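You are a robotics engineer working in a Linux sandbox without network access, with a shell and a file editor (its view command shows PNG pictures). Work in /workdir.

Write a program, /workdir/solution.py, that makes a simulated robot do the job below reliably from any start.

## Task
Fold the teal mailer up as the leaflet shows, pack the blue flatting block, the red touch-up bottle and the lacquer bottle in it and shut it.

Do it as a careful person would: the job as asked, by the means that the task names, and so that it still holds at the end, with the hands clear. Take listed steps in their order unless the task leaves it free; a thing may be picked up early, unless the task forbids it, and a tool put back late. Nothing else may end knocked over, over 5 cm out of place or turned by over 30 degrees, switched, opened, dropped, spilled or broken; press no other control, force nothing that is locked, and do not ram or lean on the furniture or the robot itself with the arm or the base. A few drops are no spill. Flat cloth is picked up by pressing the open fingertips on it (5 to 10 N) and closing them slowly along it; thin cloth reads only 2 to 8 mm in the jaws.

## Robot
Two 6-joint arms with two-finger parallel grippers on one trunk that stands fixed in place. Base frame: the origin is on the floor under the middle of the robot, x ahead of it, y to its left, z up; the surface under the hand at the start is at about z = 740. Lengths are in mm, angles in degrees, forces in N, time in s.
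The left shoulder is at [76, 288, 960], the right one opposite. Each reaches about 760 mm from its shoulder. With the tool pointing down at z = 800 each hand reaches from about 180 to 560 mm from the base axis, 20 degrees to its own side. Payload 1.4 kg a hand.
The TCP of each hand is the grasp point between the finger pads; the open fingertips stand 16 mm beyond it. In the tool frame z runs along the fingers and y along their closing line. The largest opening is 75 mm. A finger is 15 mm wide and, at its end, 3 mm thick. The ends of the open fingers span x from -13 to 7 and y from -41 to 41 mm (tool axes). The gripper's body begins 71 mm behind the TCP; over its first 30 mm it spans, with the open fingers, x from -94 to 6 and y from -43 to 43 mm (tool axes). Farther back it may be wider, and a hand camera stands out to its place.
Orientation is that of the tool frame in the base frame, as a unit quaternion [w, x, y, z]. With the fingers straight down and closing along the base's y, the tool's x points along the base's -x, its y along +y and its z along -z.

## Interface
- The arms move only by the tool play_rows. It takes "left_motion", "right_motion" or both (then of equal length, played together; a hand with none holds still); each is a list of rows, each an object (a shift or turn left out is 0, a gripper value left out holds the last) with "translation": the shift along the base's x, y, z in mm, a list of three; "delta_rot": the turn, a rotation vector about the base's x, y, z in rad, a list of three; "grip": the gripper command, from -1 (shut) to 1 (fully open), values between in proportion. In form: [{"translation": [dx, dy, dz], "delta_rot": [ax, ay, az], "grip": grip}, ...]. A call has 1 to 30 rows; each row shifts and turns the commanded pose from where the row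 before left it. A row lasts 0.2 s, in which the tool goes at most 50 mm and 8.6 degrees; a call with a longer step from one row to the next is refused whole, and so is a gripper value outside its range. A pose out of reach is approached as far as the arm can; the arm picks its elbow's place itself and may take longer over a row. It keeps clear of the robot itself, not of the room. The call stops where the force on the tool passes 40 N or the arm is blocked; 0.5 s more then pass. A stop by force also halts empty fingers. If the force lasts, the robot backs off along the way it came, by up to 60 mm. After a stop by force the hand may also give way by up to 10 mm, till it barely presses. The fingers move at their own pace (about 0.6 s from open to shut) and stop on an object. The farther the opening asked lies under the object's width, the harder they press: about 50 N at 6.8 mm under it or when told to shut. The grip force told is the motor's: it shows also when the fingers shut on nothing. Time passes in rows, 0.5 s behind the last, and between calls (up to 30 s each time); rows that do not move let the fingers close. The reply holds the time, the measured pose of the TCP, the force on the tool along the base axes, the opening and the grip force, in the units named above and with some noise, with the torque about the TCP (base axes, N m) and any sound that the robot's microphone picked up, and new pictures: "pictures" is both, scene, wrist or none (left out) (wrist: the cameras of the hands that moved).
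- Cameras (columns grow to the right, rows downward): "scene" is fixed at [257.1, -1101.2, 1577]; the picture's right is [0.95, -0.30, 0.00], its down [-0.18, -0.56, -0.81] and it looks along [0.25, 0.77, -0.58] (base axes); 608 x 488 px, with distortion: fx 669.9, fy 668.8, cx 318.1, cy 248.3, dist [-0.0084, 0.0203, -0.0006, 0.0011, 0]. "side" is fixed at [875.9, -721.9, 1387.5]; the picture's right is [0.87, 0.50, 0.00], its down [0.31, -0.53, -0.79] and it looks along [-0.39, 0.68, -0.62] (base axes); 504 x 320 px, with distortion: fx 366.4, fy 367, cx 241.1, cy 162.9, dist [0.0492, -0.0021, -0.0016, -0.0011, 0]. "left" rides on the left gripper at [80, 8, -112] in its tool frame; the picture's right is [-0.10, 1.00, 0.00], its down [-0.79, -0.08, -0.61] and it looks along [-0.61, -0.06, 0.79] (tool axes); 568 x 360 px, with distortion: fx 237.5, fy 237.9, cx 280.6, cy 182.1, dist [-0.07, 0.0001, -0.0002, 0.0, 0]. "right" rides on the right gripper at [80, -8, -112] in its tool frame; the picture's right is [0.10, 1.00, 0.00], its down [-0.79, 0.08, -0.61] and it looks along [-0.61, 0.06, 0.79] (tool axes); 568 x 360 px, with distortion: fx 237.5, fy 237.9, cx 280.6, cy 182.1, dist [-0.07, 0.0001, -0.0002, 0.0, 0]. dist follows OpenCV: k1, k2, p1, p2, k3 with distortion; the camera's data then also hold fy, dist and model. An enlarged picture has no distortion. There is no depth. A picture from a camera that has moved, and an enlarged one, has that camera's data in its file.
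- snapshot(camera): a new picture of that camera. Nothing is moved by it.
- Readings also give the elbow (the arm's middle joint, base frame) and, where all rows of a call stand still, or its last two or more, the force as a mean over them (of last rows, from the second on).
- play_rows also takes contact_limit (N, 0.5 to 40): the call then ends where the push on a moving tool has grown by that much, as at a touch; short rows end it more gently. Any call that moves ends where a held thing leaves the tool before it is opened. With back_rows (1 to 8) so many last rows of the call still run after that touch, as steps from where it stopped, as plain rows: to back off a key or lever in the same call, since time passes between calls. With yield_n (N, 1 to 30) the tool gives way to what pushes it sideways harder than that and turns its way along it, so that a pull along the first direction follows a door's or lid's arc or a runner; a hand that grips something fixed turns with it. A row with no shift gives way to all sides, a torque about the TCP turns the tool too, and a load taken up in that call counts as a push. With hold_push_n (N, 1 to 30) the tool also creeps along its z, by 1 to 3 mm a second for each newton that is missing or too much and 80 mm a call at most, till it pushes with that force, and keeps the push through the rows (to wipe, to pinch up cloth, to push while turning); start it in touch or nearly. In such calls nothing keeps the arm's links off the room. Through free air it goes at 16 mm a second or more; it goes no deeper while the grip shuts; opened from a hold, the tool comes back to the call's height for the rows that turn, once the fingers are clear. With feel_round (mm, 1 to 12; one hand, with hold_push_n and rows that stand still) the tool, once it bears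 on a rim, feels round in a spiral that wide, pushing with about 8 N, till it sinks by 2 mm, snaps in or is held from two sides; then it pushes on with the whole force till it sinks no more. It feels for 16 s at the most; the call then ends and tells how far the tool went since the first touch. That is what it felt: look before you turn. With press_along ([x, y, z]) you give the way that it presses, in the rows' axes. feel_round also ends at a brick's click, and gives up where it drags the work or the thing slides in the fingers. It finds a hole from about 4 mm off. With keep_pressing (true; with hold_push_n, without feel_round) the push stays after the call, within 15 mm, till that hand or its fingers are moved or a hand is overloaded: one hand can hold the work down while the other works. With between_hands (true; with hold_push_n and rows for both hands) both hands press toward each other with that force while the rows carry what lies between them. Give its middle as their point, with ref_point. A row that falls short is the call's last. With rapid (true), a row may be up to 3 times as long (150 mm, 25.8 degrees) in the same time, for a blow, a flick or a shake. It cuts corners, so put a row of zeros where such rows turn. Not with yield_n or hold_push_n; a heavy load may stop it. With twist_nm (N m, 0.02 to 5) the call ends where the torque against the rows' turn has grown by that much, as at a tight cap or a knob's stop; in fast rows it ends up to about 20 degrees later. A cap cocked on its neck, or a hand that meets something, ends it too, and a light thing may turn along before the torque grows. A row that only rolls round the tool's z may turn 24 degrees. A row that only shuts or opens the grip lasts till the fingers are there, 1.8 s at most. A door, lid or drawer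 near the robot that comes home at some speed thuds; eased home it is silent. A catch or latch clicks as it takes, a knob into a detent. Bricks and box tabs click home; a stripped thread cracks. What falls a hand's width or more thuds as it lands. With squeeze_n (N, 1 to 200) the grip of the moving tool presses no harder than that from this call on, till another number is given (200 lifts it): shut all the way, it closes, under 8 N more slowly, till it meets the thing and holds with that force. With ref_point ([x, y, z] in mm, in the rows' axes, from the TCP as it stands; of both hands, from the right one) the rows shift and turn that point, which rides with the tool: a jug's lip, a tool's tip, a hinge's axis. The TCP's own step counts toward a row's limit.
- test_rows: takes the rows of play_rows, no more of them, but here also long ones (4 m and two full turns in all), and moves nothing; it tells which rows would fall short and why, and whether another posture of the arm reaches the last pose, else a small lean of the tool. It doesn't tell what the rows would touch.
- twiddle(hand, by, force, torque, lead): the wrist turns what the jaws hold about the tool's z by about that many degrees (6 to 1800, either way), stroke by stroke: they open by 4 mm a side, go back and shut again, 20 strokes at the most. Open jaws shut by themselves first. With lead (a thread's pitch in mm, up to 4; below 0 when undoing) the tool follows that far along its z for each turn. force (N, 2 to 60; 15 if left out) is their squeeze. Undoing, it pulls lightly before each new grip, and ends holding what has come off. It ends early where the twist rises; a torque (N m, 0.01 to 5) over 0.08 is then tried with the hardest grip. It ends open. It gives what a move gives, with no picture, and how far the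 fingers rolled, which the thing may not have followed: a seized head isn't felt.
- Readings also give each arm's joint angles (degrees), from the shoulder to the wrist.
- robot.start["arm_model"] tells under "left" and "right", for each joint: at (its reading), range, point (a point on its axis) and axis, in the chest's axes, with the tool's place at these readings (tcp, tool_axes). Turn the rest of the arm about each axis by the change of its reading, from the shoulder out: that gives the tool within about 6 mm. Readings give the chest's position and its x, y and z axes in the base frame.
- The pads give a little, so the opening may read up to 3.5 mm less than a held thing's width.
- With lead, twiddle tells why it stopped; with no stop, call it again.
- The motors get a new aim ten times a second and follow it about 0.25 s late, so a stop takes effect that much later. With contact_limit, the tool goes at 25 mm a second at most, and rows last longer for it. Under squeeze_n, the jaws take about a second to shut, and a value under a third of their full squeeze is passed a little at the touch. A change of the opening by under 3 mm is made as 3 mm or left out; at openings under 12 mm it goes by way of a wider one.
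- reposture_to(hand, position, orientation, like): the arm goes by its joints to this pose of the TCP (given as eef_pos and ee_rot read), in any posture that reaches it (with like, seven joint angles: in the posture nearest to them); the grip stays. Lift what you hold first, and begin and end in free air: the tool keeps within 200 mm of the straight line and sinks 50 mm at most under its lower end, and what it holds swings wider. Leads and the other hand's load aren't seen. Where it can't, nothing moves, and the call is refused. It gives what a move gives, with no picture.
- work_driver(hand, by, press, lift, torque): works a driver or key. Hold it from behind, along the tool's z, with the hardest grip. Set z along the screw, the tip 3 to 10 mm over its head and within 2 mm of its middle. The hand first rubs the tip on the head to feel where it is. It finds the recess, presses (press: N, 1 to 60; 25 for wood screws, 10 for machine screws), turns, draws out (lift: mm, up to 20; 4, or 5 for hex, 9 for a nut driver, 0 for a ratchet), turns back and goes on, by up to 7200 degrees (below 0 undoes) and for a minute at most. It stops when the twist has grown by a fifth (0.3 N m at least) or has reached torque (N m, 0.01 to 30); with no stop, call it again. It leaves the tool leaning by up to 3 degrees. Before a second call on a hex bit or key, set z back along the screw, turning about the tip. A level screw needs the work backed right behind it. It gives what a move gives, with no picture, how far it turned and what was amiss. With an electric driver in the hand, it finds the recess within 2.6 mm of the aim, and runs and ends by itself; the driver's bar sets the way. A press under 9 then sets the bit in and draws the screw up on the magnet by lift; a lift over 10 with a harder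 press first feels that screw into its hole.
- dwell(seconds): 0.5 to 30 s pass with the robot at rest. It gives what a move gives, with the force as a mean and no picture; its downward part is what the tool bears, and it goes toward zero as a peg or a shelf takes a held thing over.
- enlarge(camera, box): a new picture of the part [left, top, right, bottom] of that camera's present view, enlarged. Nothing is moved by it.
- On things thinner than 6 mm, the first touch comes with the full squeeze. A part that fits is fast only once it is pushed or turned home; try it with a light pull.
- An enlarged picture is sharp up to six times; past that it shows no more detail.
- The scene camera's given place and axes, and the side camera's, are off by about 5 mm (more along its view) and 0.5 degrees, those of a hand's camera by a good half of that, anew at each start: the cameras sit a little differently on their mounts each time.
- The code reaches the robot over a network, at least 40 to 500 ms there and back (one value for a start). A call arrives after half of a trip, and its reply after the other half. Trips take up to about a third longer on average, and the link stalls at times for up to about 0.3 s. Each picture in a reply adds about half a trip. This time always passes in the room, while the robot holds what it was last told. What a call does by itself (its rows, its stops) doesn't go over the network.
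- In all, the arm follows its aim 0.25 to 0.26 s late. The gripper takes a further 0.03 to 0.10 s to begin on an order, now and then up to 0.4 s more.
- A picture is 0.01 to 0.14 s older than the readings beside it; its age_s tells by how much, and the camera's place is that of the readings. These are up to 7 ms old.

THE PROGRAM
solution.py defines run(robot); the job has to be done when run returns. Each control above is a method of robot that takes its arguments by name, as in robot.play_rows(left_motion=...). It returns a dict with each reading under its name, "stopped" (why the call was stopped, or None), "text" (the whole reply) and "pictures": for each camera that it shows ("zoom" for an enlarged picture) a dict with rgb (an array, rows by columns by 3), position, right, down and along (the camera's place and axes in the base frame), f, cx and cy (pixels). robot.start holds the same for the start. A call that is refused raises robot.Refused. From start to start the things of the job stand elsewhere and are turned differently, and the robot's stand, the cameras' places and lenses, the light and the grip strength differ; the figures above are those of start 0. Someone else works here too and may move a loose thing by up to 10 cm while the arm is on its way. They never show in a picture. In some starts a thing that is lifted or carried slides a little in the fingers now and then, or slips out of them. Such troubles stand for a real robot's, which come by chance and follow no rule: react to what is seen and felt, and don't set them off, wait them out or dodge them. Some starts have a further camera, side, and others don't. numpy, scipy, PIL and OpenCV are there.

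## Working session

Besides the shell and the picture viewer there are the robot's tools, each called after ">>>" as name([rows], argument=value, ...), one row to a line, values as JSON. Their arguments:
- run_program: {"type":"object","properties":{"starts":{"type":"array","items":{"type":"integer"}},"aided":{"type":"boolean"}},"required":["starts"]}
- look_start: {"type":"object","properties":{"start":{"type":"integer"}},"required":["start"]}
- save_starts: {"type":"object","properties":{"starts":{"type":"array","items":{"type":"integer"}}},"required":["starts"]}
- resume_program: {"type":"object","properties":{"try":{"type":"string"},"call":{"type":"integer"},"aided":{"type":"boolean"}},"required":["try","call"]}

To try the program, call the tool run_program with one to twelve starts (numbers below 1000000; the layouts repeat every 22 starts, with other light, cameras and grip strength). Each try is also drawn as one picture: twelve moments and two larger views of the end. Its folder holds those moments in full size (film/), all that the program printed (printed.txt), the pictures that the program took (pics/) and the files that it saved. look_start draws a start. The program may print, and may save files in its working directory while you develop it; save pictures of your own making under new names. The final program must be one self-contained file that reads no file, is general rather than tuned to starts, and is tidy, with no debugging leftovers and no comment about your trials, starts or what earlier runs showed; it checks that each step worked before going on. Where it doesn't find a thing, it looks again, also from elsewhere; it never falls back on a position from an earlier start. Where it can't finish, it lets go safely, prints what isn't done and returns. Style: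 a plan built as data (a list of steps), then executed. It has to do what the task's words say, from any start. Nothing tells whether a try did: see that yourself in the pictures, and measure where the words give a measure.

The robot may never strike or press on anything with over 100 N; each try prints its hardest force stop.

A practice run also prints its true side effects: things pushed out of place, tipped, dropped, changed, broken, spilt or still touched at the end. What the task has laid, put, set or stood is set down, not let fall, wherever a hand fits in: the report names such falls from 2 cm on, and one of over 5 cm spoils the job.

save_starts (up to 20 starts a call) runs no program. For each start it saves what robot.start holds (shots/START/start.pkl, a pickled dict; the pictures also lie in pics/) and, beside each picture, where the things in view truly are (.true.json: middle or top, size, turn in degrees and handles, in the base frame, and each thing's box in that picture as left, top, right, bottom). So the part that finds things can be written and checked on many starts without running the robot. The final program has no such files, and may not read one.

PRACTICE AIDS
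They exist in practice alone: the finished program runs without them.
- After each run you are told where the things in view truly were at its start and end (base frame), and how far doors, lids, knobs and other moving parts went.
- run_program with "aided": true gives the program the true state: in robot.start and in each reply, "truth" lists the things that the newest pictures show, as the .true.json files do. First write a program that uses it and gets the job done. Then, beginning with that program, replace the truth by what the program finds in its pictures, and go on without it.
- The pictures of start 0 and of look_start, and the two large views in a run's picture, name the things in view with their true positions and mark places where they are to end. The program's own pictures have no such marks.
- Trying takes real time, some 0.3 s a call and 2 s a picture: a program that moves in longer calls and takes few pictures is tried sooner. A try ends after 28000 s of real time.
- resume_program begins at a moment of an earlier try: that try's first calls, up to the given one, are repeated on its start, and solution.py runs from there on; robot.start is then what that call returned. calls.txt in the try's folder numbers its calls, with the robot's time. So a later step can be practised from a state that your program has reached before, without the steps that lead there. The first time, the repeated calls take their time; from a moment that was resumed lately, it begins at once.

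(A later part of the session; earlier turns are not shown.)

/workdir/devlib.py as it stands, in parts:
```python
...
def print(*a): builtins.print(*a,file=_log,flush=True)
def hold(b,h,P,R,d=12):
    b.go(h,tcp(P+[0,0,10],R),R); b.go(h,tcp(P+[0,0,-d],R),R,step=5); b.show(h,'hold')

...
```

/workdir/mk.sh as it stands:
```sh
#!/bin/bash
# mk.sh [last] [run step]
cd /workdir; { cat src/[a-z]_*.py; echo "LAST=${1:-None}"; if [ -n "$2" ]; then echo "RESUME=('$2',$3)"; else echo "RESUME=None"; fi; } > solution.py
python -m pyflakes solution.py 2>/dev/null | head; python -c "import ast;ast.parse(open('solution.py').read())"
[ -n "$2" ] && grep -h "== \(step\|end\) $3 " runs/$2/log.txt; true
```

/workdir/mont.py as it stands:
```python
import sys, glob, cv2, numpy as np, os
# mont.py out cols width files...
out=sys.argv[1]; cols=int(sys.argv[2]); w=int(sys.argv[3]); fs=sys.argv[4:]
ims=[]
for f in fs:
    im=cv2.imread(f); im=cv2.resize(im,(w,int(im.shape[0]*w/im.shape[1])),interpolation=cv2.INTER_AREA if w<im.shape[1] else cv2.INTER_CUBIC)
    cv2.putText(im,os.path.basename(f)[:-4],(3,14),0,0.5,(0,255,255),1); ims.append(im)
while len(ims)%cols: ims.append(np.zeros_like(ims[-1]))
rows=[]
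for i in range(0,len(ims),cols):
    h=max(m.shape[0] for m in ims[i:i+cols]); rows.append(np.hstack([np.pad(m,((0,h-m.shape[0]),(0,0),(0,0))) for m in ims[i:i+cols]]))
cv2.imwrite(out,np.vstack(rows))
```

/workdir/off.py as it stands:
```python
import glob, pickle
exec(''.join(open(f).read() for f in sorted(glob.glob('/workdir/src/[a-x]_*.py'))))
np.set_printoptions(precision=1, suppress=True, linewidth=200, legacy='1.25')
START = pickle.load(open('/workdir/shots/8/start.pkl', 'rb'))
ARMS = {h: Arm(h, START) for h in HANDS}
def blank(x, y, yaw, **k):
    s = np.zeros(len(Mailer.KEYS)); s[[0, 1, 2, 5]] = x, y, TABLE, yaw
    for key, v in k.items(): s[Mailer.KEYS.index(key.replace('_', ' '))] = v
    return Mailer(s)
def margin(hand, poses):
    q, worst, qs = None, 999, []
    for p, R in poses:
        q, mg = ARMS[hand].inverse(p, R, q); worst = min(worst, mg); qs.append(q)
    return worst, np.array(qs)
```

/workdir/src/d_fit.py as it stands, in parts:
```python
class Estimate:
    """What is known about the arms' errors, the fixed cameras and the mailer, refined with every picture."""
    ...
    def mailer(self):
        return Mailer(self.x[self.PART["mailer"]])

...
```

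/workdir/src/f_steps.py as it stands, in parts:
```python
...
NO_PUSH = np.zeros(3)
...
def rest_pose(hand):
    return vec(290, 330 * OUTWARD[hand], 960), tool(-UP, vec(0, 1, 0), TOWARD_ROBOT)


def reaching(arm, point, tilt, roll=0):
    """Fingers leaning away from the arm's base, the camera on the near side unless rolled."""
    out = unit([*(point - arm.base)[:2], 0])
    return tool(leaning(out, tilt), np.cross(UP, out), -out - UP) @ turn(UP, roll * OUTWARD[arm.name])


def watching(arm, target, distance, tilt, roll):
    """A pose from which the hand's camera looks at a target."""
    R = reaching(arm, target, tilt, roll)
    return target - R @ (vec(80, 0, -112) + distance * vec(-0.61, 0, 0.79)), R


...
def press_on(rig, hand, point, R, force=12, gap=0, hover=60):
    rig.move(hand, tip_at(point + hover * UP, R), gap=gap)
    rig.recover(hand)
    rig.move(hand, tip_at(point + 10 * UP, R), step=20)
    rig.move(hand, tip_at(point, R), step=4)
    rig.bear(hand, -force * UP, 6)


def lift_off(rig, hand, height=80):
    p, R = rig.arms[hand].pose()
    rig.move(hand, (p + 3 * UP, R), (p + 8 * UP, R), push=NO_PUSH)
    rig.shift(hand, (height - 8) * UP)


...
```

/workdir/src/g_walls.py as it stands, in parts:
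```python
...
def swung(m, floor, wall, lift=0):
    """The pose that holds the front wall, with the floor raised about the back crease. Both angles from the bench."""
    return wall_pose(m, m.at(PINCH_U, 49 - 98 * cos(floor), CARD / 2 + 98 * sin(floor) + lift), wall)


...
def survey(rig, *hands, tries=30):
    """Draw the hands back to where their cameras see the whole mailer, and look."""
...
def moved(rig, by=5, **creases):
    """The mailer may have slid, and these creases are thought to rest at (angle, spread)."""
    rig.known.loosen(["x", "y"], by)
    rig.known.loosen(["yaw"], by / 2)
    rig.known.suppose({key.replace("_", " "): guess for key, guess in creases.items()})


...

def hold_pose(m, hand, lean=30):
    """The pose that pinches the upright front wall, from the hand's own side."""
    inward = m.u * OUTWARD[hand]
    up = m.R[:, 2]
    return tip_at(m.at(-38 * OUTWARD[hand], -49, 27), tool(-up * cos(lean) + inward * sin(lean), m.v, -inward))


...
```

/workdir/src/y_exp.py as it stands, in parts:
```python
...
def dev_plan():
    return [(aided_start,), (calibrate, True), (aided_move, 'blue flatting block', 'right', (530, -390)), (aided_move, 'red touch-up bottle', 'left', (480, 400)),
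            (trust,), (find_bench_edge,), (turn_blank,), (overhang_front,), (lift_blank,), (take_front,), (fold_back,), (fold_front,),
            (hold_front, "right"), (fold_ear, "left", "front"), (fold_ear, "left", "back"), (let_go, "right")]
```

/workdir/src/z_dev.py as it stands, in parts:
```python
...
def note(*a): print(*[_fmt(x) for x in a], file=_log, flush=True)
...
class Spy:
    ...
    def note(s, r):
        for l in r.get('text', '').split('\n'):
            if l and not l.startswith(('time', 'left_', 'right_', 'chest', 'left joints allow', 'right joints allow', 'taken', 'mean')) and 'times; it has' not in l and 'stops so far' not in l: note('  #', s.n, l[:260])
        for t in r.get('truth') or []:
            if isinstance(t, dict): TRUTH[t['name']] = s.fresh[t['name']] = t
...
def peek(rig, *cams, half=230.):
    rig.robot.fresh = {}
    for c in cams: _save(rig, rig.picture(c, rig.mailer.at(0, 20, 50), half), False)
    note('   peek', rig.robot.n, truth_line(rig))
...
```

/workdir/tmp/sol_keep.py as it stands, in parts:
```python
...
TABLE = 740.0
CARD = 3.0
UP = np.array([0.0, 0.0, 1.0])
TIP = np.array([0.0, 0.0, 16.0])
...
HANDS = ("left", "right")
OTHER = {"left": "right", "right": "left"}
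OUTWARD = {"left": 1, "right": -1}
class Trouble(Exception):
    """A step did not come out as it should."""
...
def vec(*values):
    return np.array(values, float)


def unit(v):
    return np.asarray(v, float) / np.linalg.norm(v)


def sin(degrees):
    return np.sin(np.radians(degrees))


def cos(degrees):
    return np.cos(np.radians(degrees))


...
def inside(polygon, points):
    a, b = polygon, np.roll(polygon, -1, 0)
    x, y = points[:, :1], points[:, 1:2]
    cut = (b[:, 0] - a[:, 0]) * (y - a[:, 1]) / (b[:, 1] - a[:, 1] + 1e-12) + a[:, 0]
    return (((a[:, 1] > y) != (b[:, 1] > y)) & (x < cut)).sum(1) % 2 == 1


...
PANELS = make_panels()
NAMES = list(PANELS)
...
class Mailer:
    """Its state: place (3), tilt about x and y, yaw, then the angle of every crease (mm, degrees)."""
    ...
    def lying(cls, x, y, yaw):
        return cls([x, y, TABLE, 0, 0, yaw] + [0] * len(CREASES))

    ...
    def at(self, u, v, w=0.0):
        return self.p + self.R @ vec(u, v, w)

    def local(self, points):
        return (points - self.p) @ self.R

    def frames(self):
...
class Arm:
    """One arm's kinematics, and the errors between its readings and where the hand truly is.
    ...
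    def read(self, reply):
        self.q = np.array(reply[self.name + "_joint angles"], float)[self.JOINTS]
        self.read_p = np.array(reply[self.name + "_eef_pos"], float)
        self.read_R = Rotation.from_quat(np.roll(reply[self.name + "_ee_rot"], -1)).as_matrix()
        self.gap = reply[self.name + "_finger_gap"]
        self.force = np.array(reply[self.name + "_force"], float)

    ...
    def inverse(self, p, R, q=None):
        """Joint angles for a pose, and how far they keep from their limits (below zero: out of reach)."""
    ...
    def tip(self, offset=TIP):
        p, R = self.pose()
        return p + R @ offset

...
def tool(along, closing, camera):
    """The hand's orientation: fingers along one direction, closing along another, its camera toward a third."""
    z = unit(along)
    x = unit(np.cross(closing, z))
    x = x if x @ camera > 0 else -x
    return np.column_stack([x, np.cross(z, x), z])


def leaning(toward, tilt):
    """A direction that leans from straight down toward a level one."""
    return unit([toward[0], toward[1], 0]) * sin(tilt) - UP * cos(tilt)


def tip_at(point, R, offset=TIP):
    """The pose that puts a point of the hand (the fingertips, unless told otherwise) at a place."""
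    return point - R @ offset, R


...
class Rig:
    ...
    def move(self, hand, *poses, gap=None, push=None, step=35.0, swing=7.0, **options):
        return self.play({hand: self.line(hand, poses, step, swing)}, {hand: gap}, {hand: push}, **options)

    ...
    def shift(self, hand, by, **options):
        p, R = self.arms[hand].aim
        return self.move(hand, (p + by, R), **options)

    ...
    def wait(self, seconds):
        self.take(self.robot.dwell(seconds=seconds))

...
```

>>> resume_program(try="043_start8", call=132, aided=true)

```text
start 8: the program ran to its end; ended at 362 s after 50 calls; force stops 0; side effects: none; picture: runs/045_start8/film.png
truly, at the start (base frame, mm): teal mailer middle [442.0, 18.0, 741.0], turned 162.0 degrees; blue flatting block middle [456.0, -307.0, 750.0], turned -114.0 degrees; teal mailer inside top [440.0, 15.0, 743.0], turned 162.0 degrees; red touch-up bottle middle [403.0, 218.0, 760.0], turned 129.0 degrees; lacquer bottle middle [560.0, 326.0, 760.0], turned -149.0 degrees; teal mailer right lid wing middle [298.0, -103.0, 741.0], turned to 0.0 degrees (shut 90.0, open 0.0); teal mailer right back ear middle [318.0, -25.0, 741.0], turned to 0.0 degrees (shut 90.0, open 0.0); teal mailer right front ear middle [368.0, 127.0, 741.0], turned to -0.0 degrees (shut 90.0, open 0.0); teal mailer lid middle [391.0, -135.0, 741.0], turned to -0.0 degrees (shut 90.0, open 0.0); teal mailer back wall middle [416.0, -59.0, 741.0], turned to -0.0 degrees (shut 90.0, open 0.0); teal mailer tuck flap middle [367.0, -207.0, 741.0], turned to -0.0 degrees (shut 90.0, open 0.0); teal mailer right wall top middle [295.0, 67.0, 741.0], turned to -0.0 degrees (shut 90.0, open 0.0); teal mailer right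 outer wall middle [329.0, 56.0, 741.0], turned to -0.0 degrees (shut 90.0, open 0.0); teal mailer right inner wall middle [262.0, 78.0, 741.0], turned to -0.0 degrees (shut 90.0, open 0.0); teal mailer front wall middle [467.0, 95.0, 741.0], turned to 0.0 degrees (shut 90.0, open 0.0); teal mailer left lid wing middle [484.0, -165.0, 741.0], turned to 0.0 degrees (shut 90.0, open 0.0)
truly, at the end (base frame, mm): teal mailer middle [433.0, 1.0, 741.0], turned -92.0 degrees; blue flatting block middle [541.0, -392.0, 750.0], turned -115.0 degrees; teal mailer inside top [437.0, 1.0, 743.0], turned -92.0 degrees; red touch-up bottle middle [478.0, 411.0, 760.0], turned 129.0 degrees; lacquer bottle middle [560.0, 326.0, 760.0], turned -149.0 degrees; teal mailer right front ear middle [375.0, -101.0, 772.0], turned to -5.6 degrees (shut 90.0, open 0.0); teal mailer left front ear middle [383.0, 107.0, 772.0], turned to -5.6 degrees (shut 90.0, open 0.0); teal mailer right lid wing middle [511.0, -100.0, 848.0], turned to 1.3 degrees (shut 90.0, open 0.0); teal mailer right wall top middle [427.0, -153.0, 745.0], turned to -0.3 degrees (shut 90.0, open 0.0); teal mailer right outer wall middle [428.0, -118.0, 743.0], turned to 2.7 degrees (shut 90.0, open 0.0); teal mailer right inner wall middle [426.0, -188.0, 746.0], turned to -0.1 degrees (shut 90.0, open 0.0); teal mailer front wall middle [381.0, 3.0, 774.0], turned to 84.8 degrees (shut 90.0, open 0.0); teal mailer left lid wing middle [518.0, 96.0, 848.0], turned to 1.2 degrees (shut 90.0, open 0.0); teal mailer left outer wall middle [437.0, 119.0, 742.0], turned to 0.7 degrees (shut 90.0, open 0.0); teal mailer left wall top middle [439.0, 155.0, 742.0], turned to -0.3 degrees (shut 90.0, open 0.0); teal mailer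 right back ear middle [487.0, -105.0, 771.0], turned to 1.1 degrees (shut 90.0, open 0.0)
truly, parts that move: teal mailer right lid wing turns from 90 (shut) to 0 (open) degrees: 0 at the start, 0 to 1.4 on the way, 1.3 at the end; teal mailer right back ear turns from 90 (shut) to 0 (open) degrees: 0 at the start, -0.5 to 1.3 on the way, 1.1 at the end; teal mailer right front ear turns from 90 (shut) to 0 (open) degrees: -0 at the start, -16.7 to 0.5 on the way, -5.6 at the end; teal mailer lid turns from 90 (shut) to 0 (open) degrees: -0 at the start, -0 to 15.6 on the way, 1.7 at the end; teal mailer back wall turns from 90 (shut) to 0 (open) degrees: -0 at the start, -0 to 139.8 on the way, 71.8 at the end; teal mailer tuck flap turns from 90 (shut) to 0 (open) degrees: -0 at the start, -0 to 1.2 on the way, 1 at the end; teal mailer right wall top turns from 90 (shut) to 0 (open) degrees: -0 at the start, -0.5 to -0 on the way, -0.3 at the end; teal mailer right outer wall turns from 90 (shut) to 0 (open) degrees: -0 at the start, -0 to 2.7 on the way, 2.7 at the end
```

```bash
cd /workdir && ./lg; ls runs/045*/*.jpg
```

```text
--- 045_start8
== step 10 fold_back [] call 132
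[-51.7 181. 86.4] [-58. 168.9 66. ] [ 3. 6.5 22.4]
peek 151 [423.0, 20.0, 775.0] y-61.0 t141 back=140 front=-2 LO=-6
look 162 [0.50 0.44 0.35] [409.8 -1.7 740. 0. 0. -87.1] front=47 back=74 lid=-2 | true [420.0, 2.0, 741.0] y-86.0 t0 front=48 RO=3
== step 11 fold_front [] call 162
[50. 16.9 1.1]
[-6.7 -9.9 26.6] [-8.4 0.6 10.3] [53. 22.4 2.2]
peek 173 [431.0, 1.0, 741.0] y-92.0 t0 back=72 front=142 LFE=-16 lid=2 RFE=-16 RO=3
look 182 [0.56 0.41 0.29] [422.5 -3.4 740. 0. 0. -93. ] front=83 back=75 lid=-3 | true [433.0, 1.0, 741.0] y-92.0 t0 front=85 LFE=-6 RFE=-6 RO=3
== end 12 call 182
runs/045_start8/v151_scene.jpg
runs/045_start8/v162_left.jpg
runs/045_start8/v162_right.jpg
runs/045_start8/v162_scene.jpg
runs/045_start8/v172_left.jpg
runs/045_start8/v173_scene.jpg
runs/045_start8/v182_left.jpg
runs/045_start8/v182_right.jpg
runs/045_start8/v182_scene.jpg
```

```bash
cd /workdir
python - <<'E'
s=open('src/g_walls.py').read()
s=s.replace('''def hold_pose(m''','''def press_back(rig):
    """Draw the standing lid forward, so that the back wall is bent well past upright too."""
    m, arm = rig.mailer, rig.arms["right"]

    def behind(angle, radius, off=6):
        point = m.at(15, 49 + radius * cos(angle) + off * sin(angle), radius * sin(angle) - off * cos(angle))
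        return tip_at(point, reaching(arm, point, np.clip((np.linalg.norm((point - arm.base)[:2]) - 450) / 4, 0, 40)))

    press_on(rig, "left", m.at(-142, 10, CARD), tool(leaning(m.u, 35), m.v, -m.u), 12)
    start = behind(m["back"], 185, 28)
    rig.move("right", behind(90, 260), (start[0] + 65 * UP, start[1]), gap=0)
    rig.move("right", start, step=15)
    rig.move("right", behind(90, 180), behind(105, 165), behind(120, 140), step=12)
    peek(rig, "scene")
    rig.move("right", behind(135, 115), behind(147, 100), step=6, push=-2.5 * UP)
    note(m.local(arm.tip()), m.local(behind(147, 100)[0] + behind(147, 100)[1] @ TIP), arm.force), peek(rig, "scene", "left")
    rig.wait(25)
    rig.move("right", behind(135, 115), behind(120, 140), behind(105, 165), behind(90, 185), behind(76, 190, 15), step=10, push=NO_PUSH)
    rig.shift("right", 70 * UP)
    lift_off(rig, "left", 100)
    moved(rig, 3, back=(82, 6), lid=(3, 4))
    rig.move("right", behind(115, 280))
    survey(rig)


def hold_pose(m''')
open('src/g_walls.py','w').write(s)
s=open('src/y_exp.py').read()
s=s.replace("(fold_front,),","(fold_front,), (press_back,),")
open('src/y_exp.py','w').write(s)
E
cat > tmp/t.py <<'E'
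exec(open('/workdir/off.py').read())
m=Mailer.lying(422,-3,-92); arm=ARMS['right']
def behind(angle, radius, off=6):
    point = m.at(15, 49 + radius * cos(angle) + off * sin(angle), radius * sin(angle) - off * cos(angle))
    return tip_at(point, reaching(arm, point, np.clip((np.linalg.norm((point - arm.base)[:2]) - 450) / 4, 0, 40)))
s=behind(72,185,28)
for P in (behind(90,260),(s[0]+65*UP,s[1]),s,behind(90,180),behind(120,140),behind(147,100),behind(115,280)): print(P[0],margin('right',[P]))
E
python tmp/t.py;  ./mk.sh None 045_start8 12
```

```text
[ 473.5  -21.9 1015.6] (-90.0, array([[33.9, 66.8,  2. , 88. , 90. , -0. ]]))
[547.4 -26.4 986.3] (-90.0, array([[29.3, 53.7, 28.2, 68.8, 90. , -0. ]]))
[547.4 -26.4 921.3] (33.55706014687979, array([[29.3, 52.7, 43.7, 54.4, 90. , -0. ]]))
[473.5 -21.9 935.6] (0.8275725957374789, array([[33.9, 63.6, 16.2, 87.2, 90. , -0. ]]))
[405.7 -17.4 880.2] (8.93154521495046, array([[39.3, 55.9, 45. , 79.1, 90. , -0. ]]))
[389.9 -16.9 815.5] (25.379011347808557, array([[40.6, 54. , 63.4, 62.6, 90. , -0. ]]))
[ 357.6  -15.8 1012.3] (-90.0, array([[43.7, 57. , 11.9, 88. , 90. , -0. ]]))
== end 12 call 182
```

```bash
cd /workdir && python - <<'E'
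s=open('src/g_walls.py').read()
s=s.replace('''        point = m.at(15, 49 + radius * cos(angle) + off * sin(angle), radius * sin(angle) - off * cos(angle))
        return tip_at(point, reaching(arm, point, np.clip((np.linalg.norm((point - arm.base)[:2]) - 450) / 4, 0, 40)))
''','''        return steepest(arm, m.at(15, 49 + radius * cos(angle) + off * sin(angle), radius * sin(angle) - off * cos(angle)))
''')
s=s.replace('''    start = behind(m["back"], 185, 28)
    rig.move("right", behind(90, 260), (start[0] + 65 * UP, start[1]), gap=0)
    rig.move("right", start, step=15)
''','''    rig.move("right", behind(100, 255), behind(m["back"], 250, 25), gap=0)
    rig.move("right", behind(m["back"], 185, 45), step=15)
''').replace('''behind(76, 190, 15), step=10, push=NO_PUSH)
    rig.shift("right", 70 * UP)
''','''behind(78, 190, 35), step=10, push=NO_PUSH)
    rig.move("right", behind(78, 250, 25))
''').replace("behind(115, 280)","behind(115, 260)")
open('src/g_walls.py','w').write(s)
s=open('src/f_steps.py').read()
s=s.replace('''def watching(''','''def steepest(arm, point, roll=0):
    """Fingertips at a point, leaning no more than the reach asks for."""
    for tilt in range(0, 61, 4):
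        pose = tip_at(point, reaching(arm, point, tilt, roll))
        if arm.inverse(*pose)[1] > 12:
            return pose
    raise Trouble(f"the {arm.name} hand cannot reach {point.round()}")


def watching(''')
open('src/f_steps.py','w').write(s)
E
cat > tmp/t.py <<'E'
exec(open('/workdir/off.py').read())
m=Mailer.lying(422,-3,-92); arm=ARMS['right']
def behind(angle, radius, off=6):
    return steepest(arm, m.at(15, 49 + radius * cos(angle) + off * sin(angle), radius * sin(angle) - off * cos(angle)))
for P in (behind(100,255),behind(72,250,25),behind(72,185,45),behind(90,180),behind(105,165),behind(120,140),behind(147,100),behind(115,260)): print(P[0],np.degrees(np.arccos(-P[1][2,2])),margin('right',[P]))
E
python tmp/t.py;  ./mk.sh 13 045_start8 12
```

```text
[ 427.7  -21.7 1007.2] 19.999999999999993 (13.612043514013067, array([[37.1, 37.5, 48.1, 74.4, 90. , -0. ]]))
[563.1 -27.7 983. ] 36.0 (29.441859068015674, array([[28.4, 51.6, 33.8, 58.6, 90. , -0. ]]))
[563.7 -26.8 916.2] 27.999999999999996 (19.80416774920303, array([[28.5, 64.5, 21.8, 65.6, 90. , -0. ]]))
[472.8 -22.4 935.4] 15.999999999999995 (15.141833563560567, array([[33.9, 51.8, 39.4, 72.9, 90. , -0. ]]))
[430.9 -20.4 916.6] 11.999999999999988 (20.80630951259718, array([[37. , 44.7, 56.1, 67.2, 90. , -0. ]]))
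[404.8 -18.1 880.2] 3.99999999999995 (17.7927493309532, array([[39.3, 49.4, 56.4, 70.2, 90. , -0. ]]))
[389.9 -16.9 815.5] 0.0 (25.379011347808557, array([[40.6, 54. , 63.4, 62.6, 90. , -0. ]]))
[362.8 -19.1 993.6] 15.999999999999995 (18.264226566454766, array([[42.8, 27.1, 67.1, 69.7, 90. , -0. ]]))
== end 12 call 182
```

>>> resume_program(try="045_start8", call=182, aided=true)

```text
start 8: the program ran to its end; ended at 419 s after 21 calls; force stops 0; side effects: none; picture: runs/046_start8/film.png
truly, at the start (base frame, mm): teal mailer middle [442.0, 18.0, 741.0], turned 162.0 degrees; blue flatting block middle [456.0, -307.0, 750.0], turned -114.0 degrees; teal mailer inside top [440.0, 15.0, 743.0], turned 162.0 degrees; red touch-up bottle middle [403.0, 218.0, 760.0], turned 129.0 degrees; lacquer bottle middle [560.0, 326.0, 760.0], turned -149.0 degrees; teal mailer right lid wing middle [298.0, -103.0, 741.0], turned to 0.0 degrees (shut 90.0, open 0.0); teal mailer right back ear middle [318.0, -25.0, 741.0], turned to 0.0 degrees (shut 90.0, open 0.0); teal mailer right front ear middle [368.0, 127.0, 741.0], turned to -0.0 degrees (shut 90.0, open 0.0); teal mailer lid middle [391.0, -135.0, 741.0], turned to -0.0 degrees (shut 90.0, open 0.0); teal mailer back wall middle [416.0, -59.0, 741.0], turned to -0.0 degrees (shut 90.0, open 0.0); teal mailer tuck flap middle [367.0, -207.0, 741.0], turned to -0.0 degrees (shut 90.0, open 0.0); teal mailer right wall top middle [295.0, 67.0, 741.0], turned to -0.0 degrees (shut 90.0, open 0.0); teal mailer right outer wall middle [329.0, 56.0, 741.0], turned to -0.0 degrees (shut 90.0, open 0.0); teal mailer right inner wall middle [262.0, 78.0, 741.0], turned to -0.0 degrees (shut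 90.0, open 0.0); teal mailer front wall middle [467.0, 95.0, 741.0], turned to 0.0 degrees (shut 90.0, open 0.0); teal mailer left lid wing middle [484.0, -165.0, 741.0], turned to 0.0 degrees (shut 90.0, open 0.0)
truly, at the end (base frame, mm): teal mailer middle [386.0, -4.0, 741.0], turned -61.0 degrees; blue flatting block middle [541.0, -392.0, 750.0], turned -115.0 degrees; teal mailer inside top [390.0, -2.0, 743.0], turned -61.0 degrees; red touch-up bottle middle [478.0, 411.0, 760.0], turned 129.0 degrees; lacquer bottle middle [560.0, 326.0, 760.0], turned -149.0 degrees; teal mailer left lid wing middle [401.0, 115.0, 852.0], turned to -18.2 degrees (shut 90.0, open 0.0); teal mailer tuck flap middle [447.0, 30.0, 929.0], turned to 1.1 degrees (shut 90.0, open 0.0); teal mailer left back ear middle [383.0, 113.0, 772.0], turned to -1.2 degrees (shut 90.0, open 0.0); teal mailer right front ear middle [389.0, -121.0, 772.0], turned to -5.6 degrees (shut 90.0, open 0.0); teal mailer lid middle [441.0, 27.0, 853.0], turned to 2.8 degrees (shut 90.0, open 0.0); teal mailer right lid wing middle [488.0, -59.0, 852.0], turned to 1.2 degrees (shut 90.0, open 0.0); teal mailer left front ear middle [288.0, 61.0, 772.0], turned to -5.6 degrees (shut 90.0, open 0.0); teal mailer front wall middle [340.0, -29.0, 773.0], turned to 84.1 degrees (shut 90.0, open 0.0); teal mailer left wall top middle [312.0, 132.0, 742.0], turned to 0.7 degrees (shut 90.0, open 0.0); teal mailer left outer wall middle [329.0, 100.0, 742.0], turned to 0.0 degrees (shut 90.0, open 0.0); teal mailer left inner wall middle [295.0, 162.0, 742.0], turned to -0.0 degrees (shut 90.0, open 0.0)
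truly, parts that move: teal mailer right lid wing turns from 90 (shut) to 0 (open) degrees: 0 at the start, 0 to 1.4 on the way, 1.2 at the end; teal mailer right back ear turns from 90 (shut) to 0 (open) degrees: 0 at the start, -0.5 to 1.3 on the way, 1.1 at the end; teal mailer right front ear turns from 90 (shut) to 0 (open) degrees: -0 at the start, -16.7 to 0.5 on the way, -5.6 at the end; teal mailer lid turns from 90 (shut) to 0 (open) degrees: -0 at the start, -0 to 15.6 on the way, 2.8 at the end; teal mailer back wall turns from 90 (shut) to 0 (open) degrees: -0 at the start, -0 to 139.8 on the way, 84.6 at the end; teal mailer tuck flap turns from 90 (shut) to 0 (open) degrees: -0 at the start, -0 to 1.5 on the way, 1.1 at the end; teal mailer right wall top turns from 90 (shut) to 0 (open) degrees: -0 at the start, -0.5 to -0 on the way, -0.3 at the end; teal mailer right outer wall turns from 90 (shut) to 0 (open) degrees: -0 at the start, -0 to 2.7 on the way, 2.7 at the end
```

```bash
cd /workdir && ./lg; ls runs/046*/*.jpg
```

```text
--- 046_start8
== step 12 press_back [] call 182
peek 190 [433.0, 1.0, 741.0] y-92.0 t0 back=113 front=85 LFE=-6 LW=-47 lid=8
[ 16.8 -29.8 66.3] [ 15. -31.6 59.5] [-0.1 0.2 3.6]
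peek 193 [433.0, 1.0, 741.0] y-92.0 t0 back=138 front=85 LBE=-4 LFE=-6 LW=-24 lid=12
look 203 [0.02 0.04 0.02] [421.4 -2.6 740. -0. 0. -92. ] front=83 back=85 lid=3 | true [386.0, -4.0, 741.0] y-61.0 t0 front=84 LFE=-6 LW=-18 lid=3 RFE=-6
Traceback (most recent call last): File "solution.py", line 1226, in run note('== step', i, step.__name__, args, 'call', rig.robot.n); _dump(rig, 'ck%d.pkl' % i); step(rig, *args) ~~~~^^^^^^^^^^^^ File "solution.py", line 1078, in press_back survey(r
runs/046_start8/v190_scene.jpg
runs/046_start8/v192_scene.jpg
runs/046_start8/v193_left.jpg
runs/046_start8/v203_left.jpg
runs/046_start8/v203_right.jpg
runs/046_start8/v203_scene.jpg
```

```bash
cd /workdir && python mont.py tmp/m.png 2 600 runs/046_start8/v190_scene.jpg runs/046_start8/v192_scene.jpg runs/046_start8/film/09* runs/046_start8/film/10*
```

```text
(no output)
```

View /workdir/tmp/m.png

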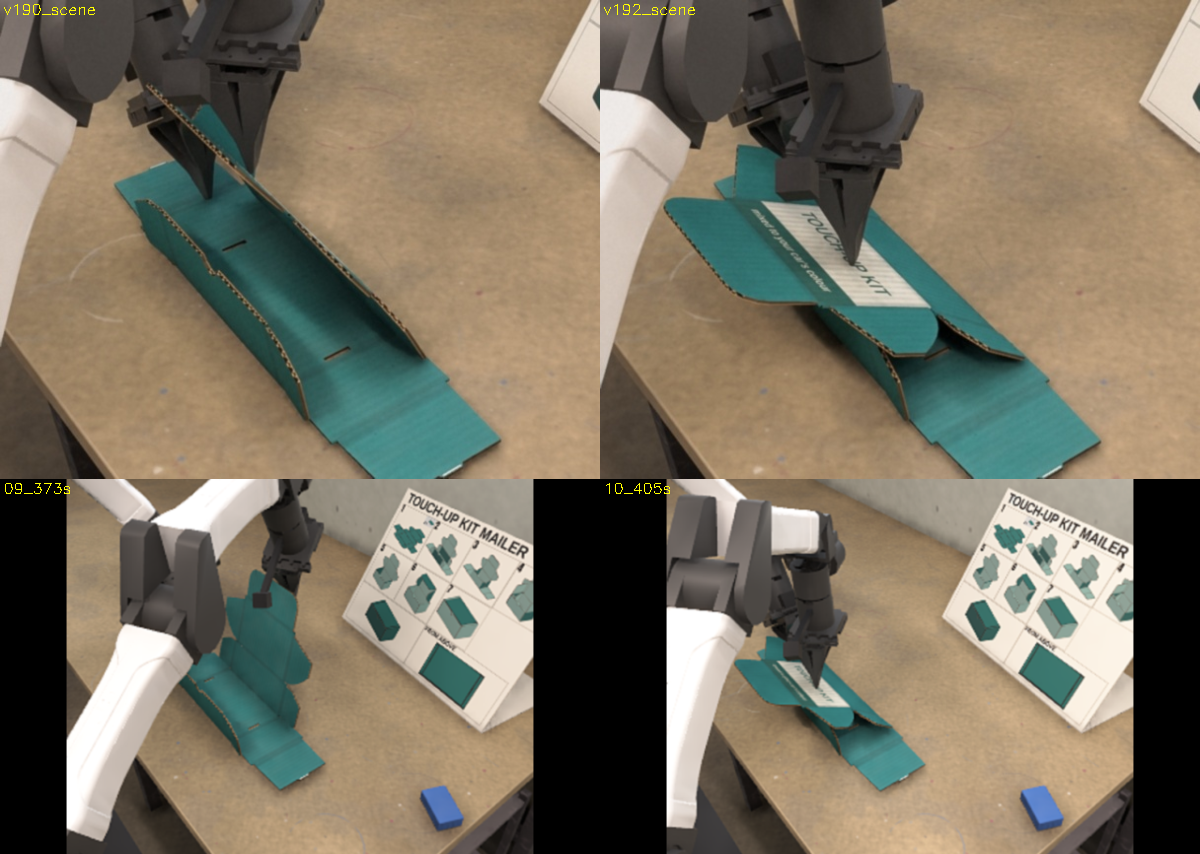

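```bash
cd /workdir
cat > tmp/t.py <<'E'
exec(open('/workdir/off.py').read())
for h in HANDS:
    a=ARMS[h]; print((a.points-a.tcp)@a.R0, a.axes@a.R0)
E
python tmp/t.py; python mont.py tmp/m.png 3 600 runs/044_start8/v160_scene.jpg runs/044_start8/v171_scene.jpg runs/045_start8/v173_scene.jpg runs/045_start8/v151_scene.jpg runs/045_start8/v182_scene.jpg start0/pics/000_side.png
```

```text
[[ 285.   107.8   32.2]
 [ 266.   101.3   -8.6]
 [ 195.3   76.8 -261.8]
 [ -43.8   -0.5 -240.2]
 [ -81.6  -12.2 -166.2]
 [ -44.    -0.1 -131. ]] [[ 0.   0.   1. ]
 [-0.3  1.  -0. ]
 [-0.3  1.  -0. ]
 [-0.3  1.  -0. ]
 [-1.  -0.3  0. ]
 [-0.   0.  -1. ]]
[[ 266.2 -219.8   26.3]
 [ 249.3 -207.6  -14.2]
 [ 162.5 -144.1 -255.3]
 [ -43.6    0.5 -240.3]
 [ -76.3   22.6 -166.3]
 [ -43.9   -0.  -131. ]] [[-0.   0.  -1. ]
 [ 0.6  0.8  0. ]
 [ 0.6  0.8  0. ]
 [ 0.6  0.8  0. ]
 [ 0.8 -0.6  0. ]
 [-0.  -0.   1. ]]
```

View /workdir/tmp/m.png

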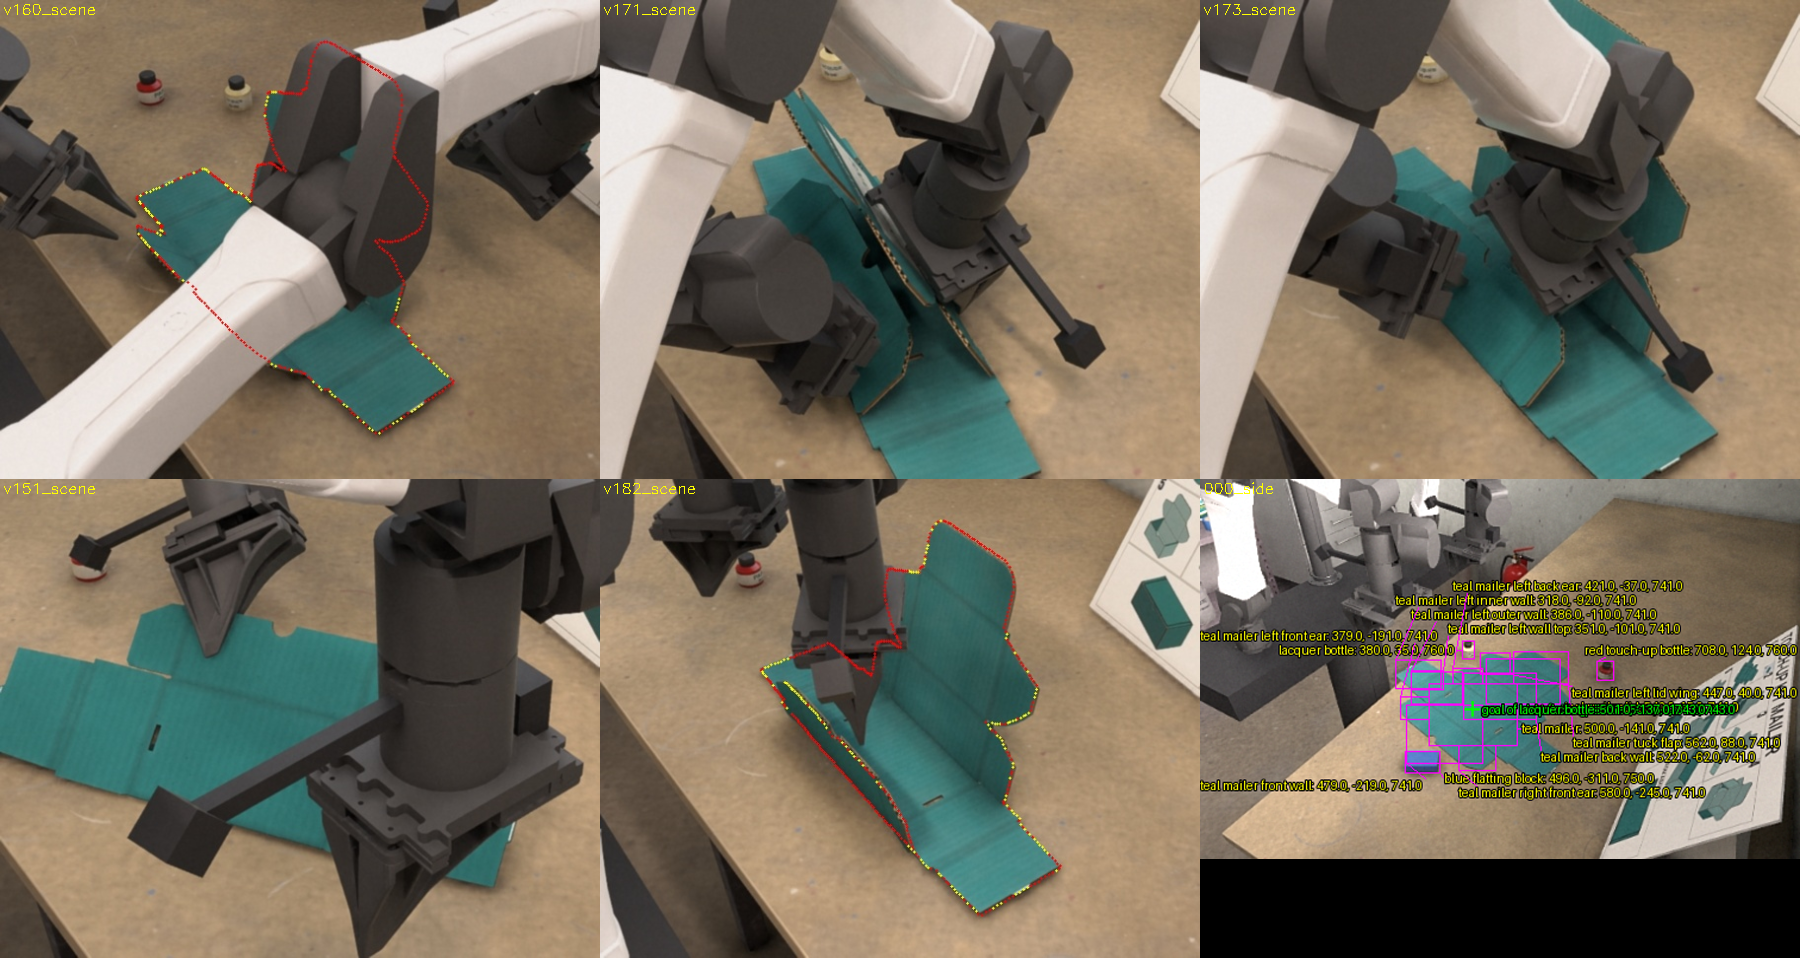

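```bash
cd /workdir && cat > dry.py <<'E'
"""offline dry run: from dry import *; rig=fake(blank(...)); step(rig) -> prints reach margin + clearances per move"""
exec(open('/workdir/off.py').read())
import traceback, sys
from scipy.spatial import cKDTree
def note(*a): pass
def peek(*a, **k): pass
def _box(lo, hi, d=7):
    g = np.stack(np.meshgrid(*[np.linspace(a, b, max(2, int(abs(b - a) / d) + 2)) for a, b in zip(lo, hi)]), -1).reshape(-1, 3)
    return g[np.any(np.isclose(g, lo) | np.isclose(g, hi), 1)]
def _cyl(r, z0, z1): return np.array([(-44 + r * cos(a), r * sin(a), z) for a in range(0, 360, 15) for z in np.arange(z0, z1, -8)])
def cloud(hand, gap):
    tip, fin = [], []
    for z in np.arange(16, -72, -3.):
        s = (16 - z) / 87; x0 = -9 - 85 * (0.6 * s + 0.4 * s * s); t = 3 + 22 * s
        for x in np.linspace(x0, 6, int((6 - x0) / 5) + 2):
            for y in (gap / 2, gap / 2 + t):
                (tip if z > 0 else fin).extend([(x, y, z), (x, -y, z)])
    cy = 8 * OUTWARD[hand]
    return {'tip': np.array(tip), 'fin': np.array(fin), 'rail': _box((-94, -43, -101), (6, 43, -71)), 'body': np.vstack([_cyl(30, -101, -150), _cyl(42, -150, -280)]),
            'cam': np.vstack([_box((-14, cy - 7, -130), (70, cy + 7, -112)), _box((64, cy - 14, -130), (94, cy + 14, -98))])}
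def panel_dist(frames, name, P):
    R, p = frames[name]; L = (P - p) @ R; a = PANELS[name][3]; b = np.roll(a, -1, 0)
    t = np.clip((((L[:, None, :2] - a) * (b - a)).sum(2)) / ((b - a) ** 2).sum(1), 0, 1)
    e = np.linalg.norm(L[:, None, :2] - a - t[..., None] * (b - a), axis=2).min(1); ins = inside(a, L[:, :2])
    return np.hypot(np.where(ins, 0, e), L[:, 2] - 1.5).min() - 1.5
def ab(n): return ''.join(w[0] for w in n.split()).upper() if ' ' in n else n
def world(hand, pose, gap): return {k: c @ pose[1].T + pose[0] for k, c in cloud(hand, gap).items()}
def clear(hand, pose, gap, m, within=10, other=None):
    out = {}; fr = m.frames(); W = world(hand, pose, gap)
    for part, P in W.items():
        for name in NAMES:
            c = fr[name][0][:, :2] @ PANELS[name][3].mean(0) + fr[name][1]; near = P[np.linalg.norm(P - c, axis=1) < 115]
            if len(near):
                d = panel_dist(fr, name, near)
                if d < (within if part != 'tip' else 2): out[part + ':' + ab(name)] = d
        if part != 'tip' and P[:, 2].min() - TABLE < within: out[part + ':table'] = P[:, 2].min() - TABLE
        d = np.maximum(P[:, 0] - 163, P[:, 2] - 850).min()
        if d < 15: out[part + ':stand'] = d
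    if other is not None:
        T = cKDTree(other)
        for part, P in W.items():
            d = T.query(P)[0].min()
            if d < 45: out[part + ':HAND'] = d
    return out
class Fake(Rig):
    def __init__(s, m):
        s.arms = {h: Arm(h, START) for h in HANDS}; s.known = Estimate(s.arms); s.known.x[60:] = m.state; s.stopped = None; s.edge = 250; s.shares = [1]; s.quiet = False
        for h in HANDS: s.set(h, rest_pose(h))
    def set(s, h, pose, gap=None):
        a = s.arms[h]; q, mg = a.inverse(*pose, a.q)
        if mg < -80: q2, mg2 = a.inverse(*pose); q, mg = (q2, mg2 - 0) if mg2 > 0 else (q, mg)
        a.q = a.aim_q = q; a.aim = a.command = pose; a.read_p, a.read_R = pose
        if gap is not None: a.gap = max(gap, 2.1)
        return mg
    def play(s, paths, gaps=None, pushes=None, **k):
        where = [f for f in traceback.extract_stack() if f.name not in ('play', 'move', 'shift', 'grip', 'bear', '<module>')]
        src = '>'.join(f.name for f in where[-2:]); n = max(map(len, paths.values()))
        res = {h: [99, {}] for h in paths}
        for i in range(n):
            for h, path in paths.items():
                g = (gaps or {}).get(h); k = i * len(path) // n; g = g if g is None or np.isscalar(g) else g[k]
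                res[h][0] = min(res[h][0], s.set(h, path[k], g))
                if not s.quiet and (i % 2 == 0 or i == n - 1):
                    o = s.arms[OTHER[h]]; O = np.vstack(list(world(o.name, o.aim, o.gap).values()))
                    for key, d in clear(h, path[k], s.arms[h].gap, s.mailer, other=O).items(): res[h][1][key] = min(d, res[h][1].get(key, 99))
        for h, (mg, c) in res.items():
            if not s.quiet and (c or mg < 10 or VERBOSE): print('%-24s %s mg%3.0f tip%s' % (src, h[0], mg, s.mailer.local(s.arms[h].tip()).round()), ' '.join('%s=%.0f' % kv for kv in c.items()))
        return True
    def recover(s, h): pass
    def wait(s, t): pass
    def look(s, *a, **k): return []
VERBOSE = False
def fake(m): return Fake(m)
def show(name, m, hands, eyes=((0, -1, 0.25), (1, -0.05, 0.1), (0.01, -0.1, 1)), k=1.3):
    """hands: {hand: (pose, gap)}; orthographic sketches in the mailer's frame"""
    ims = []
    for e in eyes:
        e = unit(m.R @ vec(*e)); r = unit(np.cross(UP, e)); d = -np.cross(e, r); im = np.full((480, 600, 3), 255, np.uint8); c = m.at(0, 0, 90)
        px = lambda P: np.round(np.c_[(P - c) @ r, (P - c) @ d] * k + (300, 240)).astype(np.int32)
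        for n, (R, p) in m.frames().items(): cv2.polylines(im, [px(PANELS[n][3] @ R[:, :2].T + p + 1.5 * R[:, 2])], True, (120, 120, 0), 1)
        for h, (pose, gap) in hands.items():
            for part, P in world(h, pose, gap).items():
                for x, y in px(P[::1 if part in ('tip', 'fin') else 2]): cv2.circle(im, (int(x), int(y)), 0, (0, 0, 200) if h == 'right' else (200, 0, 0), -1)
        ims.append(im)
    cv2.imwrite(name, np.hstack(ims))
E
cat > tmp/t.py <<'E'
exec(open('/workdir/dry.py').read())
for x,yaw in ((342,-77),(320,-77),(330,-70),(360,-70)):
  for back in (52,58):
    m=blank(x,-5,yaw,back=back,front=141)
    P=swung(m,0,143); print(x,yaw,back,round(margin('left',[swung(m,0,100),P])[0]),{k:round(v) for k,v in clear('left',P,2,m,25).items()})
E
python tmp/t.py
```

```text
342 -77 52 28 {'tip:front': -1, 'fin:floor': 15, 'fin:front': -1, 'fin:back': 15, 'fin:lid': 12, 'fin:LFE': 3, 'fin:LBE': 22, 'fin:LO': 24, 'fin:table': 18, 'rail:back': -1, 'rail:lid': -1, 'rail:LBE': -1, 'rail:LW': 0, 'rail:LO': 25, 'body:back': 13, 'body:lid': -1, 'body:tuck': 5, 'body:LBE': 15, 'body:LW': -1, 'cam:LW': 20}
342 -77 58 28 {'tip:front': -1, 'fin:floor': 15, 'fin:front': -1, 'fin:back': 8, 'fin:lid': 4, 'fin:LFE': 3, 'fin:LBE': 18, 'fin:LW': 25, 'fin:LO': 24, 'fin:table': 18, 'rail:back': -1, 'rail:lid': -1, 'rail:LBE': -1, 'rail:LW': 1, 'rail:LO': 25, 'body:back': 9, 'body:lid': -1, 'body:tuck': 0, 'body:LBE': 10, 'body:LW': -1, 'cam:LBE': 22, 'cam:LW': 10}
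320 -77 52 32 {'tip:front': -1, 'fin:floor': 15, 'fin:front': -1, 'fin:back': 15, 'fin:lid': 12, 'fin:LFE': 3, 'fin:LBE': 22, 'fin:LO': 24, 'fin:table': 18, 'rail:back': -1, 'rail:lid': -1, 'rail:LBE': -1, 'rail:LW': 0, 'rail:LO': 25, 'body:back': 13, 'body:lid': -1, 'body:tuck': 5, 'body:LBE': 15, 'body:LW': -1, 'cam:LW': 20}
320 -77 58 32 {'tip:front': -1, 'fin:floor': 15, 'fin:front': -1, 'fin:back': 8, 'fin:lid': 4, 'fin:LFE': 3, 'fin:LBE': 18, 'fin:LW': 25, 'fin:LO': 24, 'fin:table': 18, 'rail:back': -1, 'rail:lid': -1, 'rail:LBE': -1, 'rail:LW': 1, 'rail:LO': 25, 'body:back': 9, 'body:lid': -1, 'body:tuck': 0, 'body:LBE': 10, 'body:LW': -1, 'cam:LBE': 22, 'cam:LW': 10}
330 -70 52 30 {'tip:front': -1, 'fin:floor': 15, 'fin:front': -1, 'fin:back': 15, 'fin:lid': 12, 'fin:LFE': 3, 'fin:LBE': 22, 'fin:LO': 24, 'fin:table': 18, 'rail:back': -1, 'rail:lid': -1, 'rail:LBE': -1, 'rail:LW': 0, 'rail:LO': 25, 'body:back': 13, 'body:lid': -1, 'body:tuck': 5, 'body:LBE': 15, 'body:LW': -1, 'cam:LW': 20}
330 -70 58 30 {'tip:front': -1, 'fin:floor': 15, 'fin:front': -1, 'fin:back': 8, 'fin:lid': 4, 'fin:LFE': 3, 'fin:LBE': 18, 'fin:LW': 25, 'fin:LO': 24, 'fin:table': 18, 'rail:back': -1, 'rail:lid': -1, 'rail:LBE': -1, 'rail:LW': 1, 'rail:LO': 25, 'body:back': 9, 'body:lid': -1, 'body:tuck': 0, 'body:LBE': 10, 'body:LW': -1, 'cam:LBE': 22, 'cam:LW': 10}
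360 -70 52 31 {'tip:front': -1, 'fin:floor': 15, 'fin:front': -1, 'fin:back': 15, 'fin:lid': 12, 'fin:LFE': 3, 'fin:LBE': 22, 'fin:LO': 24, 'fin:table': 18, 'rail:back': -1, 'rail:lid': -1, 'rail:LBE': -1, 'rail:LW': 0, 'rail:LO': 25, 'body:back': 13, 'body:lid': -1, 'body:tuck': 5, 'body:LBE': 15, 'body:LW': -1, 'cam:LW': 20}
360 -70 58 31 {'tip:front': -1, 'fin:floor': 15, 'fin:front': -1, 'fin:back': 8, 'fin:lid': 4, 'fin:LFE': 3, 'fin:LBE': 18, 'fin:LW': 25, 'fin:LO': 24, 'fin:table': 18, 'rail:back': -1, 'rail:lid': -1, 'rail:LBE': -1, 'rail:LW': 1, 'rail:LO': 25, 'body:back': 9, 'body:lid': -1, 'body:tuck': 0, 'body:LBE': 10, 'body:LW': -1, 'cam:LBE': 22, 'cam:LW': 10}
```

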